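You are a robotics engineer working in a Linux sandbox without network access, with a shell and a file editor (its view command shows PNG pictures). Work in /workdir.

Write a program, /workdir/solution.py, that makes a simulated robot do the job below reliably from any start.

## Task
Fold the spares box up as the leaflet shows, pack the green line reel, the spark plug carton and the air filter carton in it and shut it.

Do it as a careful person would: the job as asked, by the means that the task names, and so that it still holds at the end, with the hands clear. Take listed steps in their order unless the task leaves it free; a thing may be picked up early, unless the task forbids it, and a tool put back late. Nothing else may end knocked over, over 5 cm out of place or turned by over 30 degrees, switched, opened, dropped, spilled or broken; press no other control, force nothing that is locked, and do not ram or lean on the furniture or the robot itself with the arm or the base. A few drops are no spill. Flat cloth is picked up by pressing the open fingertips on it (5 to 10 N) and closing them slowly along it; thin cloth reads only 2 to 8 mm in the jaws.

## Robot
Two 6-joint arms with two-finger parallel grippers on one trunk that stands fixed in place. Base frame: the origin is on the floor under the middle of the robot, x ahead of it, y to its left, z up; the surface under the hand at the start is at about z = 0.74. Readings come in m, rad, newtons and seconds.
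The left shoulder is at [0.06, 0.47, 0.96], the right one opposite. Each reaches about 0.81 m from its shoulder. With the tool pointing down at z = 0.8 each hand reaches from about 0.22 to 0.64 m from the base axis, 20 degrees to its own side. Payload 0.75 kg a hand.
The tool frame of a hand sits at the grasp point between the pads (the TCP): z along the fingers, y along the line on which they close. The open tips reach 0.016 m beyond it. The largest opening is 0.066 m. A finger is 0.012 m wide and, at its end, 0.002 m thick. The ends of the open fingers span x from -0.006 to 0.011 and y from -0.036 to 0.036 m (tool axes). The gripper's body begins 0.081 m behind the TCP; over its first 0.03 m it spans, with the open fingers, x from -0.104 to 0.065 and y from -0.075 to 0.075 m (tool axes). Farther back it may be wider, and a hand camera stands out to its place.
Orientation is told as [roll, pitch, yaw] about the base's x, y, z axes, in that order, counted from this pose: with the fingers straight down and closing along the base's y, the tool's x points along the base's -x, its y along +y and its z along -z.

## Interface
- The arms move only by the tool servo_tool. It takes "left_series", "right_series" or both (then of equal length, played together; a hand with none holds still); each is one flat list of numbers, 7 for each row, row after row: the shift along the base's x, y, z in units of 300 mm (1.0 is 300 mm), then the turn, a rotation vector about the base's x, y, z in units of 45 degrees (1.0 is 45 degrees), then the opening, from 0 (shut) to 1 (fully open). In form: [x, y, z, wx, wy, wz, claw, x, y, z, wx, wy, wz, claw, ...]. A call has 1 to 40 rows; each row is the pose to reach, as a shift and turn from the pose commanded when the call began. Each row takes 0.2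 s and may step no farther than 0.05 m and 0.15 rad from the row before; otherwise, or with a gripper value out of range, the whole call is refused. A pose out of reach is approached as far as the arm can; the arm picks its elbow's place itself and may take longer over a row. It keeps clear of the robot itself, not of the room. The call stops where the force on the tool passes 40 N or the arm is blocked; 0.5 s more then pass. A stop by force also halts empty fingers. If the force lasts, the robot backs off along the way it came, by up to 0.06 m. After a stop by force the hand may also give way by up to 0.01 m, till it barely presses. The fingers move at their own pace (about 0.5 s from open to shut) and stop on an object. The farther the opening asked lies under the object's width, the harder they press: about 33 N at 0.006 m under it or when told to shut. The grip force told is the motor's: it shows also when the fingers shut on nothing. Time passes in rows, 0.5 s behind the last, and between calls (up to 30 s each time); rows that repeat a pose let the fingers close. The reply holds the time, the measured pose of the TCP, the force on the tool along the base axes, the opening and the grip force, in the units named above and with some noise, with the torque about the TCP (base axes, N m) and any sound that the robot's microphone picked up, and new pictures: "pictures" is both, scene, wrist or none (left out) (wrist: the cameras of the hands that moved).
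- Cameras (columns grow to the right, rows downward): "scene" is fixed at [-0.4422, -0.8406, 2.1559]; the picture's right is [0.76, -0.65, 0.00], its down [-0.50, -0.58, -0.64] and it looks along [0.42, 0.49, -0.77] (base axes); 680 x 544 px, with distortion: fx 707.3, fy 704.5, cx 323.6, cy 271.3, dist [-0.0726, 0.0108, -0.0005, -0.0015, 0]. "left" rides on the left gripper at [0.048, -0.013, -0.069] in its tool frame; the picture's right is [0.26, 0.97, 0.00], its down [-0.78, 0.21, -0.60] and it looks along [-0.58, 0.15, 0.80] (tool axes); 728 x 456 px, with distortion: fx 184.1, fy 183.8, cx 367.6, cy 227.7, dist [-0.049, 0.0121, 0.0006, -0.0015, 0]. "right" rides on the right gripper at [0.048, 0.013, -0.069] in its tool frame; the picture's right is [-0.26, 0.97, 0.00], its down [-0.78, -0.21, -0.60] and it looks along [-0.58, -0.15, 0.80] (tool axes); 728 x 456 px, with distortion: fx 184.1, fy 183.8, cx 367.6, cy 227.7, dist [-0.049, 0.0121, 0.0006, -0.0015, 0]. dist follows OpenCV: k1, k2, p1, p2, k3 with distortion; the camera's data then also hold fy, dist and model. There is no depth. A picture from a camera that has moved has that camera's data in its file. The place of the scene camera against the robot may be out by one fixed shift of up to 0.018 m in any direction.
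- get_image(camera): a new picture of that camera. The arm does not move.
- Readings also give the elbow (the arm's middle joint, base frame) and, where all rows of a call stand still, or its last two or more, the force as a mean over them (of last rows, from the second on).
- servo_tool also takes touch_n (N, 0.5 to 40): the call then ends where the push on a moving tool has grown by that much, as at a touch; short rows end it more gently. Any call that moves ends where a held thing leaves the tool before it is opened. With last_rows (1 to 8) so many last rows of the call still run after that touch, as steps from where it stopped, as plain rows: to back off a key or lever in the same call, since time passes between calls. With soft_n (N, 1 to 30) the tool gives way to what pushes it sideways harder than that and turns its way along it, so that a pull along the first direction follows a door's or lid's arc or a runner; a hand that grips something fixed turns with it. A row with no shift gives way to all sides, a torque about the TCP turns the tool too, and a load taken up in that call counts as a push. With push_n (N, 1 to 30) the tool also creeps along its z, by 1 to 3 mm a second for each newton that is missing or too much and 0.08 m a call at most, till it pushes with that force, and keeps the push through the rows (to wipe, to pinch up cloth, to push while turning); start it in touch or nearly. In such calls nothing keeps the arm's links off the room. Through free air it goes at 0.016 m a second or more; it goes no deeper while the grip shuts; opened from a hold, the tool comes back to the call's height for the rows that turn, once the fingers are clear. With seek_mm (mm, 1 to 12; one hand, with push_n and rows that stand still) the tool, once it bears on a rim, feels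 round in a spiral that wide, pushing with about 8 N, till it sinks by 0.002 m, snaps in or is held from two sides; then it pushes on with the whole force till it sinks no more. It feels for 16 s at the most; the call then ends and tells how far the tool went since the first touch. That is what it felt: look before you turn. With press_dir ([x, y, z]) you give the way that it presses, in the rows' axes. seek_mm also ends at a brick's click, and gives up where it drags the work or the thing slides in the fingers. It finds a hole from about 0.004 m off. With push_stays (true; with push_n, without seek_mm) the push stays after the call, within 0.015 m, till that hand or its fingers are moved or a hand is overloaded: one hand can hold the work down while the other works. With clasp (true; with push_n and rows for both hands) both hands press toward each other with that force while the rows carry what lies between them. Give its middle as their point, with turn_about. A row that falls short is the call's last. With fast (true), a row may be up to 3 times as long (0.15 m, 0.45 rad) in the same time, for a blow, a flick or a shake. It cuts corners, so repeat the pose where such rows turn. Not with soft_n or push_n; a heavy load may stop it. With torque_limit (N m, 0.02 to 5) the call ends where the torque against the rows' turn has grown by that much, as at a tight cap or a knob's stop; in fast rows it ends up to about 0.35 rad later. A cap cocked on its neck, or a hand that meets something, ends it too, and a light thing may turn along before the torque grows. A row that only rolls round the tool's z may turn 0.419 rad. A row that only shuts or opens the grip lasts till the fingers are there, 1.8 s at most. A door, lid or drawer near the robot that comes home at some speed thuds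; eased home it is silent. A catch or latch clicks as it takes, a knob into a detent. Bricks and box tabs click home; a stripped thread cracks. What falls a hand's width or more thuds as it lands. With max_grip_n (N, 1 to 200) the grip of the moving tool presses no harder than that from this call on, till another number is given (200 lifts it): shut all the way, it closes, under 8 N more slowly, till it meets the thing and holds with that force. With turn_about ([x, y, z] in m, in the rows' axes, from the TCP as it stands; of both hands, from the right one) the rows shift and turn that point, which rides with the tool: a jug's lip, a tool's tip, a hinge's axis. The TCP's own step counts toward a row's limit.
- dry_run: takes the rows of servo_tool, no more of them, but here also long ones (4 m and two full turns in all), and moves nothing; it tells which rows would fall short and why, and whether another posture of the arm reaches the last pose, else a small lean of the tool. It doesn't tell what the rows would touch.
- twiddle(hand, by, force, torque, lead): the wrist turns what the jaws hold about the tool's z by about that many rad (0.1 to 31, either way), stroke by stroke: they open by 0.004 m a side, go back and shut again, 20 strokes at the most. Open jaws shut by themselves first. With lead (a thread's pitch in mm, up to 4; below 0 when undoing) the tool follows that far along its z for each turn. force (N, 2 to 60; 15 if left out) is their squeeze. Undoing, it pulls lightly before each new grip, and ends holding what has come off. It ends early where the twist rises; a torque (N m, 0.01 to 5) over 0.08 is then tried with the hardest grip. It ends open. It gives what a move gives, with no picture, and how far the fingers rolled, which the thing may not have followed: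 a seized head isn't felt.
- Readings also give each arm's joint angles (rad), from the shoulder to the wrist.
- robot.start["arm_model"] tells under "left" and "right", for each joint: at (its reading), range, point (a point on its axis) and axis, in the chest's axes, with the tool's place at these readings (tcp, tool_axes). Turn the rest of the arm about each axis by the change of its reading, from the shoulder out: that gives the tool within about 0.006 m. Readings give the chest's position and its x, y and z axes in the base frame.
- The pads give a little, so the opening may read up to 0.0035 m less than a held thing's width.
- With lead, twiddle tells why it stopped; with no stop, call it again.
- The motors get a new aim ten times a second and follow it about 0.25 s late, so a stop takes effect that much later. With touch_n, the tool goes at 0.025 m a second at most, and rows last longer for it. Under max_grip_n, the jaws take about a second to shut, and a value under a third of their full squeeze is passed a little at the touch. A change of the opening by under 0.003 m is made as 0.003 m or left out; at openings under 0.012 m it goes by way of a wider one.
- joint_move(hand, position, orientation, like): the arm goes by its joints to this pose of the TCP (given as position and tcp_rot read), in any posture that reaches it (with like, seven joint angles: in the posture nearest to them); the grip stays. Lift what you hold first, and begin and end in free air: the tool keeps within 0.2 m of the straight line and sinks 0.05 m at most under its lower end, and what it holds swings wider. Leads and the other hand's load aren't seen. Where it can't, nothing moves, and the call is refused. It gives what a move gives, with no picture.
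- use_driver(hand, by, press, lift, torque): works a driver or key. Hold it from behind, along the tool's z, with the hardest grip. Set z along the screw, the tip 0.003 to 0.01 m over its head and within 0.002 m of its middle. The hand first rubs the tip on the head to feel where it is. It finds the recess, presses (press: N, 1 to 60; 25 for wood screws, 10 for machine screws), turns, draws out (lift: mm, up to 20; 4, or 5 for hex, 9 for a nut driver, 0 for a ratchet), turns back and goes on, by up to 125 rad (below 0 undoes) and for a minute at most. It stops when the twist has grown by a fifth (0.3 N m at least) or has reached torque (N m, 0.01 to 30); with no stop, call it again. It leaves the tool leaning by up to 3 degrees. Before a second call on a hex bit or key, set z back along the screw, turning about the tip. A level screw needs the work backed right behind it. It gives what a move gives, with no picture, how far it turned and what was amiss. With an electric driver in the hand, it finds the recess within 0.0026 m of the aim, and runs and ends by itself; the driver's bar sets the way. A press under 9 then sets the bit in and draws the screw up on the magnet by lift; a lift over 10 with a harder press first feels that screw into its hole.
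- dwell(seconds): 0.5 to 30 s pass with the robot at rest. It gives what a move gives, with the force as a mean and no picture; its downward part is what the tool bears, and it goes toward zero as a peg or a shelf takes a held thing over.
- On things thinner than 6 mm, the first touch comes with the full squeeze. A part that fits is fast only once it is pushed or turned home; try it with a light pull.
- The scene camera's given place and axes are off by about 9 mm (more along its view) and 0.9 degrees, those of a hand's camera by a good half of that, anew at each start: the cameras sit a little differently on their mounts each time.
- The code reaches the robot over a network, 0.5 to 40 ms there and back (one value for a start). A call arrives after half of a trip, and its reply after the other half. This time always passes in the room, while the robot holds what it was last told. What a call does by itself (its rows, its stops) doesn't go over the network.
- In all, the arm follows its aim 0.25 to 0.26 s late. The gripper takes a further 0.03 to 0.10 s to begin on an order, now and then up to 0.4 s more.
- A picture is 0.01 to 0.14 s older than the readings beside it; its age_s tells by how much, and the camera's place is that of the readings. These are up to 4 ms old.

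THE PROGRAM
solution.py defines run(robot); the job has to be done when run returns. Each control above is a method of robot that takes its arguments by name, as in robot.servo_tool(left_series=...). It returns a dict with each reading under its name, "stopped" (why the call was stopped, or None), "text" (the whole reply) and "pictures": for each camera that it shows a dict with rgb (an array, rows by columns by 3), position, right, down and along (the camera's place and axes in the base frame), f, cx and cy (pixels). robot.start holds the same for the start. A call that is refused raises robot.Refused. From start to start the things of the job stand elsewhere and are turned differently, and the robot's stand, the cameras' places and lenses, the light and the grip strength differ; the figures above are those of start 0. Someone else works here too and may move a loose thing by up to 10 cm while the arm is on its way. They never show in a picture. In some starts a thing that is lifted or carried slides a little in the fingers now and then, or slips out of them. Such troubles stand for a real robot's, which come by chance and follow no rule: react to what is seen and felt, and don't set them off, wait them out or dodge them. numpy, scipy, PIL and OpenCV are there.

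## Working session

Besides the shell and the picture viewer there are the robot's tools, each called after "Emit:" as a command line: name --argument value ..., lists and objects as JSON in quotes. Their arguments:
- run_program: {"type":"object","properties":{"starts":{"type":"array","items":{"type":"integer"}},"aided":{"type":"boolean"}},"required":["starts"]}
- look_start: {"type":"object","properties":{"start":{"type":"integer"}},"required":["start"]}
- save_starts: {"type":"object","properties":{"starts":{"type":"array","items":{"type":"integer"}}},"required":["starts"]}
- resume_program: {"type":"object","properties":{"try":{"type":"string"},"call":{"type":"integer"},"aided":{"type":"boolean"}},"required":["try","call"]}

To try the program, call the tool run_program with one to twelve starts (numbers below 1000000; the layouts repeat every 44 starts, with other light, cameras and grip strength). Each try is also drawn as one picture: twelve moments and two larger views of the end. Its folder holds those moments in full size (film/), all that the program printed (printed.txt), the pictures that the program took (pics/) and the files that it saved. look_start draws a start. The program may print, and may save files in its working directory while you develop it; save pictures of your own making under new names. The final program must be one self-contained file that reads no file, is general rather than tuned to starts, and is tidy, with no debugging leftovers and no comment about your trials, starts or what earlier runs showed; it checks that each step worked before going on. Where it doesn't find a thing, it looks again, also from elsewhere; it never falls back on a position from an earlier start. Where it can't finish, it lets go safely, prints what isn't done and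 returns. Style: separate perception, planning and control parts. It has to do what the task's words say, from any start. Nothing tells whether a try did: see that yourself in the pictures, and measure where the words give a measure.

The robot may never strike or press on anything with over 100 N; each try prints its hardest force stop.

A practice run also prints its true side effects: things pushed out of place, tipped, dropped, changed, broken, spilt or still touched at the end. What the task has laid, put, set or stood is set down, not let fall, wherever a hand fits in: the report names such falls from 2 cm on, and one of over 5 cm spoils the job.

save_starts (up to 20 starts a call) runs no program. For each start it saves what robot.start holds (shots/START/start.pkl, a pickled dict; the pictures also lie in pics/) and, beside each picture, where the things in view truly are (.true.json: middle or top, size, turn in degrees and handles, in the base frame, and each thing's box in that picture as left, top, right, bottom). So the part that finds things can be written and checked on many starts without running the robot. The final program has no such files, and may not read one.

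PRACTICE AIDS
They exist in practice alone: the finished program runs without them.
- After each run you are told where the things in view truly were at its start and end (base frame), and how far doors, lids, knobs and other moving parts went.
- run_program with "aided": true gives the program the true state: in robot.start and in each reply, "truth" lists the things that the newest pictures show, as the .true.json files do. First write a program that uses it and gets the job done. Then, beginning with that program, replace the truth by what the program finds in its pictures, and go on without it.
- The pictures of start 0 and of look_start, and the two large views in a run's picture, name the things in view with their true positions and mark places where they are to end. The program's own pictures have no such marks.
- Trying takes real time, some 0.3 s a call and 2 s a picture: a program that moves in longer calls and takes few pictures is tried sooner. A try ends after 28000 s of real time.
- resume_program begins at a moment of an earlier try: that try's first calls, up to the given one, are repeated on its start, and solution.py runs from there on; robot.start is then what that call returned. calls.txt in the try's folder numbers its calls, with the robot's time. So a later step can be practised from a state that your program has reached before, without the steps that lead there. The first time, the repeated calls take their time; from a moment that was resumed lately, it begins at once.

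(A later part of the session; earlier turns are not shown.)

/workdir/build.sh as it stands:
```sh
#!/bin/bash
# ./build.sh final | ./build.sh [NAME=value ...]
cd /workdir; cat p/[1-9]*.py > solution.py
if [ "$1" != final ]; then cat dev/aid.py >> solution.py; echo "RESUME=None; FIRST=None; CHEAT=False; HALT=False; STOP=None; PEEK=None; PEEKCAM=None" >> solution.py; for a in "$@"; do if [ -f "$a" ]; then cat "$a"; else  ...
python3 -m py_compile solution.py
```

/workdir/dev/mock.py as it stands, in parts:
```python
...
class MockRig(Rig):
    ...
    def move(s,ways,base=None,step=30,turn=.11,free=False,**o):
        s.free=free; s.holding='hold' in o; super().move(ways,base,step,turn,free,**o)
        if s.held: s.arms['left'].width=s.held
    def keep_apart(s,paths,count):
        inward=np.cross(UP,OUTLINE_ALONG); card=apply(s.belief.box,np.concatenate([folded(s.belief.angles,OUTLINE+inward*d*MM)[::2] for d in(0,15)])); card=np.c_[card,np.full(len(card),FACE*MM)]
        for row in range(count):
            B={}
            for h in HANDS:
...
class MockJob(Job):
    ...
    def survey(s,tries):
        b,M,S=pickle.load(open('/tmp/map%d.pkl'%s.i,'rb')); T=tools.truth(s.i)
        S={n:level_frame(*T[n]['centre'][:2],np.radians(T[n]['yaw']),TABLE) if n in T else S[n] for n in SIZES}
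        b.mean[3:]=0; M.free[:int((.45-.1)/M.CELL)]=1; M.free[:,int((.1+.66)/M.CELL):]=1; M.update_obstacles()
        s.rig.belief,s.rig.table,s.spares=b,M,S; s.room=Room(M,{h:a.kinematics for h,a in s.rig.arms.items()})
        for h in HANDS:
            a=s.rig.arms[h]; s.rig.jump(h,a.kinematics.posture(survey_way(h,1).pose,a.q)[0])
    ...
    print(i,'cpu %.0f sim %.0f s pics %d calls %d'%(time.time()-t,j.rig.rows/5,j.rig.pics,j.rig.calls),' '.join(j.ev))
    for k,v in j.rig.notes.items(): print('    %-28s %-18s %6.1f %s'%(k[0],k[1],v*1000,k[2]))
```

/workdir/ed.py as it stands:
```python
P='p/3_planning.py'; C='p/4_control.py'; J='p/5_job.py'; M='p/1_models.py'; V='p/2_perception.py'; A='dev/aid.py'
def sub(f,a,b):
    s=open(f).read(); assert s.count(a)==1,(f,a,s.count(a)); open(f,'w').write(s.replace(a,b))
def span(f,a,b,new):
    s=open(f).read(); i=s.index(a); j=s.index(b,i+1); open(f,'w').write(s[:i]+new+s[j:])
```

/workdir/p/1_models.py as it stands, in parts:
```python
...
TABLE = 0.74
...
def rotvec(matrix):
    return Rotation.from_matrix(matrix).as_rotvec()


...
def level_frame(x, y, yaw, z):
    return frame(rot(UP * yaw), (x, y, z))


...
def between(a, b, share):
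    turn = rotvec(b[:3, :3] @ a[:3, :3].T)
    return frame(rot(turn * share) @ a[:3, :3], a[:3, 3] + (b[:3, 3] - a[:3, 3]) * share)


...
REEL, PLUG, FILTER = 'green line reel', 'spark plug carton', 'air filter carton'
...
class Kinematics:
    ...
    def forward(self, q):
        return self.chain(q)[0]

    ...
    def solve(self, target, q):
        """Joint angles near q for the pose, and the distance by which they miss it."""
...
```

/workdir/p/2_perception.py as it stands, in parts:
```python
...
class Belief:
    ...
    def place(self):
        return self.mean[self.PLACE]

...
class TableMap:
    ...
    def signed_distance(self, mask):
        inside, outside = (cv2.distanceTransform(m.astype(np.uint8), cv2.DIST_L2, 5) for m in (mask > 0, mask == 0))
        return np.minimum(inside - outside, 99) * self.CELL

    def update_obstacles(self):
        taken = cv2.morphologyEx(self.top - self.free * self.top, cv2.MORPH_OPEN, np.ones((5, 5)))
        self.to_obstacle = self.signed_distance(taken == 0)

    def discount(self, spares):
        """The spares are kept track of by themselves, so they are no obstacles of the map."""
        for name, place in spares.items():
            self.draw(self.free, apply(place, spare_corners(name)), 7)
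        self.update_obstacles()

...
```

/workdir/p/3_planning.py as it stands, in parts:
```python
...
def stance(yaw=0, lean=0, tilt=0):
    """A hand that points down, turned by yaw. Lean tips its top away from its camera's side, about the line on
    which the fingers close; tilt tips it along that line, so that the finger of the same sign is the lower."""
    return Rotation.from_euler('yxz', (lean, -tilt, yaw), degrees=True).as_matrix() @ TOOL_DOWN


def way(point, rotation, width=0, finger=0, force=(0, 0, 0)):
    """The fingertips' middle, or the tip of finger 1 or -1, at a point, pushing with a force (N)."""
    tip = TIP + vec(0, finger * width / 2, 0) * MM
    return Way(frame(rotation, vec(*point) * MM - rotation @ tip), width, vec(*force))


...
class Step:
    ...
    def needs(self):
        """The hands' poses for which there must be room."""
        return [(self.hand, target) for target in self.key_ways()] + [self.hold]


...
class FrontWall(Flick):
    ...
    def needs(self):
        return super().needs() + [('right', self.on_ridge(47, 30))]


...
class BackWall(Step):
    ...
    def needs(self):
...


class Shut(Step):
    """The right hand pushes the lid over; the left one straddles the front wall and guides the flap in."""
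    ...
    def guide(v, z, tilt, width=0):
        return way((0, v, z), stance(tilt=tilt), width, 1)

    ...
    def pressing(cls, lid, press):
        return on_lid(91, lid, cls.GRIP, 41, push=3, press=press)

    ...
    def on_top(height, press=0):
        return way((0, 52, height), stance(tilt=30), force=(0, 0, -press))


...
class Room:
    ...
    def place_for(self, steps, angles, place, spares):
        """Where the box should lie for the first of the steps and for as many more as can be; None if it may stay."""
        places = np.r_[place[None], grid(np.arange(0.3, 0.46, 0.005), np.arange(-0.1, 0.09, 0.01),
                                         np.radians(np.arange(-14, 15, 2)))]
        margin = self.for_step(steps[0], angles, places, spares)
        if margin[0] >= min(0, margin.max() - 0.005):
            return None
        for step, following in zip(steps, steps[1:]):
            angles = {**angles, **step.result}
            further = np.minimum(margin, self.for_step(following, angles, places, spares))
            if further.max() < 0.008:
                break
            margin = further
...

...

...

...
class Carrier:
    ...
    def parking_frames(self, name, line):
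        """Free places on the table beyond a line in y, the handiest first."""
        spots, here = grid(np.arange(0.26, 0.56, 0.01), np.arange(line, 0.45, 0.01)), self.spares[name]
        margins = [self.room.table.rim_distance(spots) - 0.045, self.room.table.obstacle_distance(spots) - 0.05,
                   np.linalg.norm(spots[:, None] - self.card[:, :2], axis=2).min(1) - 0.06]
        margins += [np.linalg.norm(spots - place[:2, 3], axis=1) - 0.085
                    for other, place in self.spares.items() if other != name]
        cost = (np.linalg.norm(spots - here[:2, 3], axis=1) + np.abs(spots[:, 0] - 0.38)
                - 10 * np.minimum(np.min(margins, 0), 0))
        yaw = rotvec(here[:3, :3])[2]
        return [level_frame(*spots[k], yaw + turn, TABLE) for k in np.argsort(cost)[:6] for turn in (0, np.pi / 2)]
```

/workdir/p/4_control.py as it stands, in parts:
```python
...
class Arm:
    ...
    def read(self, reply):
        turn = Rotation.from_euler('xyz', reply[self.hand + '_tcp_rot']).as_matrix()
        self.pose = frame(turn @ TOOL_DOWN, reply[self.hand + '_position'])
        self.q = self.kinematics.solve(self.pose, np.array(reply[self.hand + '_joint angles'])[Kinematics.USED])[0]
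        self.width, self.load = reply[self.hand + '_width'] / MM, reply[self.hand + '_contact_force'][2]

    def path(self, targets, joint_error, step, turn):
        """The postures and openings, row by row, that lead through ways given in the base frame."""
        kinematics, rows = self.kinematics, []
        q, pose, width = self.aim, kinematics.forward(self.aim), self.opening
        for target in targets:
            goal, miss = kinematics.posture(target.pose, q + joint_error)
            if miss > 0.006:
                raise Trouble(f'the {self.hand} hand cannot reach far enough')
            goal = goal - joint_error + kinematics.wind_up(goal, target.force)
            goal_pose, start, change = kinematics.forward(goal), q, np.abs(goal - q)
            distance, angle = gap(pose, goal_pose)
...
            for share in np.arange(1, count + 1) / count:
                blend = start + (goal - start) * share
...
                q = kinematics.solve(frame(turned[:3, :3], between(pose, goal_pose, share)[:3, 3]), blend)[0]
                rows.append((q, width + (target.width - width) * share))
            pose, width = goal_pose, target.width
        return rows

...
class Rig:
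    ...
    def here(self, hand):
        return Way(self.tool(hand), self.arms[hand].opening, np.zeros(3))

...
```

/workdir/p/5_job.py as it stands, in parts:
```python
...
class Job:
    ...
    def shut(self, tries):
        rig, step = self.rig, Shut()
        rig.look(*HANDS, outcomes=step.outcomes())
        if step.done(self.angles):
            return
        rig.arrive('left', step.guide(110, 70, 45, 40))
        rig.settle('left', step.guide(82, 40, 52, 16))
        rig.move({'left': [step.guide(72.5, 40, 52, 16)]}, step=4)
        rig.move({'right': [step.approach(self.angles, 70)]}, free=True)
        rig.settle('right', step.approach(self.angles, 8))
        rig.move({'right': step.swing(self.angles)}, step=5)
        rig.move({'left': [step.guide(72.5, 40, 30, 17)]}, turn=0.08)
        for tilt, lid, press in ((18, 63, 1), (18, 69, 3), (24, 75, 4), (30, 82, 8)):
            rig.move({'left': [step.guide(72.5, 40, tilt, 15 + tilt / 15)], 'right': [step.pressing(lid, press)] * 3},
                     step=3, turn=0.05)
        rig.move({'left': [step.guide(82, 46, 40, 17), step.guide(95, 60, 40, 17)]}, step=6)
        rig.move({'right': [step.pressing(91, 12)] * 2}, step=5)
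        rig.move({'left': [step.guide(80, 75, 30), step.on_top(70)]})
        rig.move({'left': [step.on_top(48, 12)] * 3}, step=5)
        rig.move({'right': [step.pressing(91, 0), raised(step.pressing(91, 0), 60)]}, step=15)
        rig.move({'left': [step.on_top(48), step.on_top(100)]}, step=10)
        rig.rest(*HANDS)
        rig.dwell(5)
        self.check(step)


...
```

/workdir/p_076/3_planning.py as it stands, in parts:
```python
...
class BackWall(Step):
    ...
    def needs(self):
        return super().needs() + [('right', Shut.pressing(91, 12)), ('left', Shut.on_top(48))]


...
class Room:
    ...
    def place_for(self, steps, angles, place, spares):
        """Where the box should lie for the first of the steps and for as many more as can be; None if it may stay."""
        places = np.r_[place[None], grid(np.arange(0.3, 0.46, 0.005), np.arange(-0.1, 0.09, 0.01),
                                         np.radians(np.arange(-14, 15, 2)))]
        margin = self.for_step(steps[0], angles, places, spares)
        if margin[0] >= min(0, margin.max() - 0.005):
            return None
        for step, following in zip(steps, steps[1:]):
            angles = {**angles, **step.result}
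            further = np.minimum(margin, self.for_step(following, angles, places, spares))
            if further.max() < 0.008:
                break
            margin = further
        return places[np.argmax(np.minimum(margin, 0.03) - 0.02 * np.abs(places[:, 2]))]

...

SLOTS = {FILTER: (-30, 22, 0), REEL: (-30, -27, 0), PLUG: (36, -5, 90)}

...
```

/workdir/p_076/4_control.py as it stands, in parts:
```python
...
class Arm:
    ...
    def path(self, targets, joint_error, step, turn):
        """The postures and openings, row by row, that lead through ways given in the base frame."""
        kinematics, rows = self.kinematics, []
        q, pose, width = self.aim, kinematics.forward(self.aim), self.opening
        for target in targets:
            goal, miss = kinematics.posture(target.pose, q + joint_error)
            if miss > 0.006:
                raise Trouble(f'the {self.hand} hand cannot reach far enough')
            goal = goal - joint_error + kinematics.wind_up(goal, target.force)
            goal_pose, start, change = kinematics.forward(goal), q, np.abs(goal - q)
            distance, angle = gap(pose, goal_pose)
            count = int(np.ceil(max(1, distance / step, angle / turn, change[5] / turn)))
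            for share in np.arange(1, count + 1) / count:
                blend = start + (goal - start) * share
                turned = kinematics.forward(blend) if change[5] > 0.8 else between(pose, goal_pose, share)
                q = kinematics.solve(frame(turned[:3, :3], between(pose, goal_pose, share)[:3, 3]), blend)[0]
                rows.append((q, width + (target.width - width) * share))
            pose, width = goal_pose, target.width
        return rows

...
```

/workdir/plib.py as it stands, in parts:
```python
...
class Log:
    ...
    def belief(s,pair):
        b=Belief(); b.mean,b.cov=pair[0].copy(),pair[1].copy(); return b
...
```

View /workdir/v/a.png

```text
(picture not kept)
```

```bash
cd /workdir && cat > /tmp/e1.py <<'EOF'
exec(open('ed.py').read())
sub(P,"""        return super().needs() + [('right', Shut.pressing(91, 12)), ('left', Shut.on_top(48))]""",
"""        packing = [('left', way((u, v, 6), stance(90, 14))) for u, v, _ in SLOTS.values()]
        return super().needs() + packing + [('right', Shut.pressing(91, 12)), ('left', Shut.on_top(48))]""")
sub(P,"""        return places[np.argmax(np.minimum(margin, 0.03) - 0.02 * np.abs(places[:, 2]))]""",
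"""        effort = np.abs(places[:, 2]) + np.linalg.norm((places - place)[:, :2], axis=1)
        return places[np.argmax(np.minimum(margin, 0.03) - 0.02 * effort)]""")
sub(P,"SLOTS = {FILTER: (-30, 22, 0), REEL: (-30, -27, 0), PLUG: (36, -5, 90)}","SLOTS = {REEL: (-30, -27, 0), PLUG: (36, -5, 90), FILTER: (-30, 23, 0)}")
sub(C,"""            count = int(np.ceil(max(1, distance / step, angle / turn, change[5] / turn)))
            for share in np.arange(1, count + 1) / count:
                blend = start + (goal - start) * share
                turned = kinematics.forward(blend) if change[5] > 0.8 else between(pose, goal_pose, share)
""","""            by_joints = change[5] > 0.8
            count = int(np.ceil(max(1, distance / step, angle / turn, (change[5] + by_joints * change[:5].max()) / turn)))
            for share in np.arange(1, count + 1) / count:
                blend = start + (goal - start) * share
                turned = kinematics.forward(blend) if by_joints else between(pose, goal_pose, share)
""")
EOF
python3 /tmp/e1.py && (python3 dev/mock.py 15 14 23 > /tmp/m1.txt 2>&1 & python3 dev/mock.py 17 31 35 > /tmp/m2.txt 2>&1; wait; cat /tmp/m1.txt /tmp/m2.txt | grep -v "body-card" | cut -c1-260)
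```

```text
  TROUBLE folding the far back ear the left hand cannot reach far enough ['fold:79', 'fold:221', 'drag:88', 'drag:202', 'move:42', 'move:126', 'path:33']
15 cpu 22 sim 364 s pics 53 calls 198 line(0.38 0.28) plug(0.47 0.28) filter(0.38 0.37) drag(far side 0.410 -0.090 0) drag(near side 0.420 -0.070 8) drag(far front ear 0.390 0.040 8) drag(far back ear 0.400 -0.080 8)
    folding the far side         left leaflet          2.0 drag:189
    folding the far side         left leaflet         -6.8 drag:191
    folding the far side         left leaflet         -4.4 drag:202
    folding the far side         left body-table     -43.2 drag:202
    folding the far side         left body-table     -41.2 drag:203
    folding the near side        left body-table      -8.0 drag:202
    folding the near side        left body-table      -6.0 drag:203
    folding the near side        left body-table       2.9 fold:224
    folding the near side        left body-table      -0.1 flick:249
    folding the near side        left body-table       0.5 flick:253
    folding the near side        left body-table       1.9 bend:262
    folding the far front ear    left body-table      -9.9 drag:202
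    folding the far front ear    right body-table    -12.5 drag:202
    folding the far front ear    left body-table      -7.9 drag:203
    folding the far front ear    right body-table    -10.5 drag:203
    folding the front            left finger-card     -1.7 roll_front:285
    folding the far back ear     left body-table     -42.7 drag:202
    folding the far back ear     right body-table      1.9 drag:202
  TROUBLE making room for the box there is no way to move the air filter carton ['park:158']
14 cpu 7 sim 28 s pics 6 calls 16 line(0.38 0.27) filter(NO)
  TROUBLE folding the far back ear the left hand cannot reach far enough ['fold:79', 'fold:221', 'drag:88', 'drag:202', 'move:42', 'move:126', 'path:33']
23 cpu 21 sim 369 s pics 49 calls 185 plug(0.38 0.28) line(0.47 0.28) filter(0.55 0.28) drag(far side 0.425 -0.080 -2) drag(near side 0.425 0.040 8) drag(far back ear 0.405 -0.080 8)
    folding the far side         left body-table     -84.8 drag:202
    folding the far side         right body-table     -2.1 drag:202
    folding the far side         left roll            -2.6 drag:202
    folding the far side         left body-table     -82.8 drag:203
    folding the far side         right body-table     -0.1 drag:203
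    folding the far side         left finger-card     -4.4 drag:205
    folding the near side        left body-table     -18.3 drag:202
    folding the near side        right body-table    -14.5 drag:202
    folding the near side        left body-table     -16.3 drag:203
    folding the near side        right body-table    -12.5 drag:203
    folding the front            left finger-card     -1.7 roll_front:285
    folding the far back ear     left body-table     -48.2 drag:202
    folding the far back ear     right body-table     -2.7 drag:202
  TROUBLE folding the far side the left hand cannot reach far enough ['fold:79', 'fold:221', 'drag:88', 'drag:202', 'move:42', 'move:126', 'path:33']
17 cpu 10 sim 92 s pics 16 calls 54 plug(0.38 0.30) filter(0.45 0.30) line(0.32 0.30) drag(far side 0.420 -0.080 -2)
    folding the far side         left body-table      -3.1 drag:191
    folding the far side         left body-table    -148.9 drag:202
    folding the far side         right body-table     -9.4 drag:202
  TROUBLE making room for the box there is no way to move the air filter carton ['park:158']
31 cpu 8 sim 46 s pics 10 calls 28 line(0.38 0.25) plug(0.47 0.25) filter(NO)
35 cpu 38 sim 828 s pics 113 calls 408 plug(0.38 0.32) line(0.47 0.32) filter(0.56 0.32) drag(far side 0.430 -0.070 -6) drag(near side 0.440 0.080 4) drag(front 0.400 0.030 6) drag(far back ear 0.405 -0.070 4) drag(far wing 0.405 0.050 4) drag(back 0.400 -0.00
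    folding the far side         left body-table     -90.9 drag:202
    folding the far side         right body-table    -15.7 drag:202
    folding the far side         left body-table     -88.9 drag:203
    folding the far side         right body-table    -13.7 drag:203
    folding the far side         left finger-card     -3.7 drag:205
    folding the near side        left body-table     -28.5 drag:202
    folding the near side        right body-table    -31.6 drag:202
    folding the near side        left body-table     -26.5 drag:203
    folding the near side        right body-table    -29.6 drag:203
    folding the front            right body-table     -2.6 drag:202
    folding the front            right body-table     -0.6 drag:203
    folding the front            left finger-card     -1.7 roll_front:285
    folding the far back ear     left body-table     -44.5 drag:202
    folding the far back ear     right body-table      3.4 drag:202
    folding the far back ear     left body-table     -42.5 drag:203
    folding the far back ear     left finger-card    -11.0 drag:205
    folding the far wing         left body-table     -53.2 drag:202
    folding the far wing         right body-table    -11.2 drag:202
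    folding the far wing         left body-table     -51.2 drag:203
    folding the far wing         right body-table     -9.2 drag:203
    folding the far wing         left finger-card    -14.0 drag:205
    folding the near wing        left body-table       3.7 fold:224
    folding the near wing        left body-table       0.4 flick:249
    folding the near wing        left body-table       1.1 flick:253
    folding the near wing        left body-table       2.6 bend:262
    folding the back             left body-table     -10.3 drag:202
    folding the back             left body-table      -8.3 drag:203
    folding the back             left finger-card     -6.8 drag:205
    shutting the box             right finger-card   -14.4 shut:358
```

```bash
cd /workdir && cat > /tmp/e2.py <<'EOF'
exec(open('ed.py').read())
K='dev/mock.py'
sub(K,"""        if s.held: s.arms['left'].width=s.held
""","""        if s.held: s.arms['left'].width=s.held
        for h,W in ways.items():
            if np.any(W[-1].force):
                a=s.arms[h]; a.q=a.kinematics.solve((s.belief.box if base is None else base)@W[-1].pose,a.q)[0]; a.pose=a.kinematics.forward(a.q)
""")
sub(K,"M.free[:int((.45-.1)/M.CELL)]=1; M.free[:,int((.1+.66)/M.CELL):]=1; M.update_obstacles()",
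 "M.free[:int((max(.45,b.place[0]+.13)-.1)/M.CELL)]=1; M.free[:,int((.1+.66)/M.CELL):]=1; M.top[int((b.place[0]-.1)/M.CELL):int((b.place[0]+.15)/M.CELL),60:290]=1; M.to_rim=M.signed_distance(M.top); M.discount(S)")
sub(K,"    for k,v in j.rig.notes.items(): print","    for k,v in j.rig.notes.items():\n      if not('body-card' in k[1] or 'finger-card' in k[1] and k[0][:9] in('shutting ','folding t') and 'drag' not in k[2] or v>-.001 and k[1]!='turn'): print")
EOF
python3 /tmp/e2.py && (python3 dev/mock.py 15 14 23 4 > /tmp/m1.txt 2>&1 & python3 dev/mock.py 17 31 35 20 > /tmp/m2.txt 2>&1; wait; cat /tmp/m1.txt /tmp/m2.txt | cut -c1-330)
```

```text
15 cpu 37 sim 831 s pics 109 calls 398 line(0.38 0.28) plug(0.47 0.28) filter(0.38 0.37) drag(far side 0.420 -0.080 -2) drag(near side 0.430 0.030 14) drag(far back ear 0.400 -0.080 8) drag(far wing 0.435 0.080 -6) drag(back 0.395 -0.000 4) line(0.37 -0.03) plug(0.43 -0.00) filter(0.36 0.02)
14 cpu 37 sim 832 s pics 109 calls 400 line(0.38 0.29) filter(0.47 0.29) plug(0.56 0.29) drag(far side 0.420 -0.070 -4) drag(near side 0.435 0.040 12) drag(far back ear 0.400 -0.070 4) drag(far wing 0.425 0.070 -2) drag(back 0.395 -0.000 2) line(0.37 -0.03) plug(0.43 -0.00) filter(0.36 0.02)
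23 cpu 36 sim 834 s pics 109 calls 399 plug(0.38 0.28) line(0.47 0.28) filter(0.56 0.28) drag(far side 0.425 -0.080 -2) drag(near side 0.425 0.040 8) drag(far back ear 0.405 -0.080 8) drag(far wing 0.420 0.060 0) drag(back 0.400 -0.000 4) line(0.37 -0.03) plug(0.44 -0.00) filter(0.37 0.02)
4 cpu 34 sim 804 s pics 105 calls 377 plug(0.38 0.25) line(0.29 0.25) filter(0.38 0.34) drag(far side 0.325 -0.100 0) drag(near side 0.380 -0.080 0) drag(far front ear 0.350 0.010 -2) drag(near wing 0.335 0.030 14) line(0.31 -0.00) plug(0.37 0.03) filter(0.30 0.05)
  TROUBLE making room for the box there is no way to move the green line reel ['park:158']
17 cpu 10 sim 62 s pics 10 calls 29 plug(0.53 0.32) filter(0.54 0.41) line(NO)
31 cpu 34 sim 782 s pics 97 calls 356 line(0.38 0.25) plug(0.47 0.25) filter(0.41 0.33) drag(far side 0.390 -0.060 0) drag(far front ear 0.345 0.010 6) line(0.32 -0.02) plug(0.38 0.01) filter(0.31 0.03)
35 cpu 37 sim 842 s pics 113 calls 411 plug(0.38 0.32) line(0.47 0.32) filter(0.56 0.32) drag(far side 0.430 -0.070 -6) drag(near side 0.440 0.080 4) drag(front 0.400 0.030 6) drag(far back ear 0.405 -0.070 4) drag(far wing 0.405 0.050 4) drag(back 0.400 -0.000 2) line(0.37 -0.03) plug(0.44 -0.00) filter(0.37 0.02)
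20 cpu 33 sim 783 s pics 97 calls 357 filter(0.38 0.25) plug(0.29 0.25) line(0.43 0.32) drag(far side 0.375 -0.090 6) drag(far front ear 0.345 0.010 6) line(0.32 -0.02) plug(0.38 0.01) filter(0.31 0.03)
```

```bash
cd /workdir && cat > /tmp/e3.py <<'EOF'
exec(open('ed.py').read())
sub(P,"""        yaw = rotvec(here[:3, :3])[2]
        return [level_frame(*spots[k], yaw + turn, TABLE) for k in np.argsort(cost)[:6] for turn in (0, np.pi / 2)]""",
"""        frames, yaw = [], rotvec(here[:3, :3])[2]
        for _ in range(8):
            best = spots[np.argmin(cost)]
            frames += [level_frame(*best, yaw + turn, TABLE) for turn in (0, np.pi / 2)]
            cost[np.linalg.norm(spots - best, axis=1) < 0.025] = np.inf
        return frames""")
sub(J,"""        rig.move({'left': [step.guide(72.5, 40, 30, 17)]}, turn=0.08)""","""        rig.move({'left': [step.guide(72.5, 40, 30, 17)]}, turn=0.08, loose=True)""")
sub(J,"""                     step=3, turn=0.05)
        rig.move({'left': [step.guide(82, 46, 40, 17), step.guide(95, 60, 40, 17)]}, step=6)""","""                     step=3, turn=0.05, loose=True)
        rig.move({'left': [step.guide(82, 46, 40, 17), step.guide(95, 60, 40, 17)]}, step=6, loose=True)""")
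EOF
python3 /tmp/e3.py && python3 dev/mock.py 17 | cut -c1-330; ./build.sh CHEAT=True
```

```text
17 cpu 41 sim 867 s pics 113 calls 411 plug(0.53 0.32) filter(0.54 0.41) line(0.47 0.32) drag(far side 0.420 -0.080 -2) drag(near side 0.440 0.080 6) drag(front 0.400 0.030 6) drag(far back ear 0.405 -0.070 4) drag(far wing 0.420 0.060 0) drag(back 0.400 -0.000 2) line(0.37 -0.03) plug(0.44 -0.00) filter(0.37 0.02)
    folding the far side         left body-table      -3.1 drag:191
    folding the far side         left body-table      -3.9 drag:202
```

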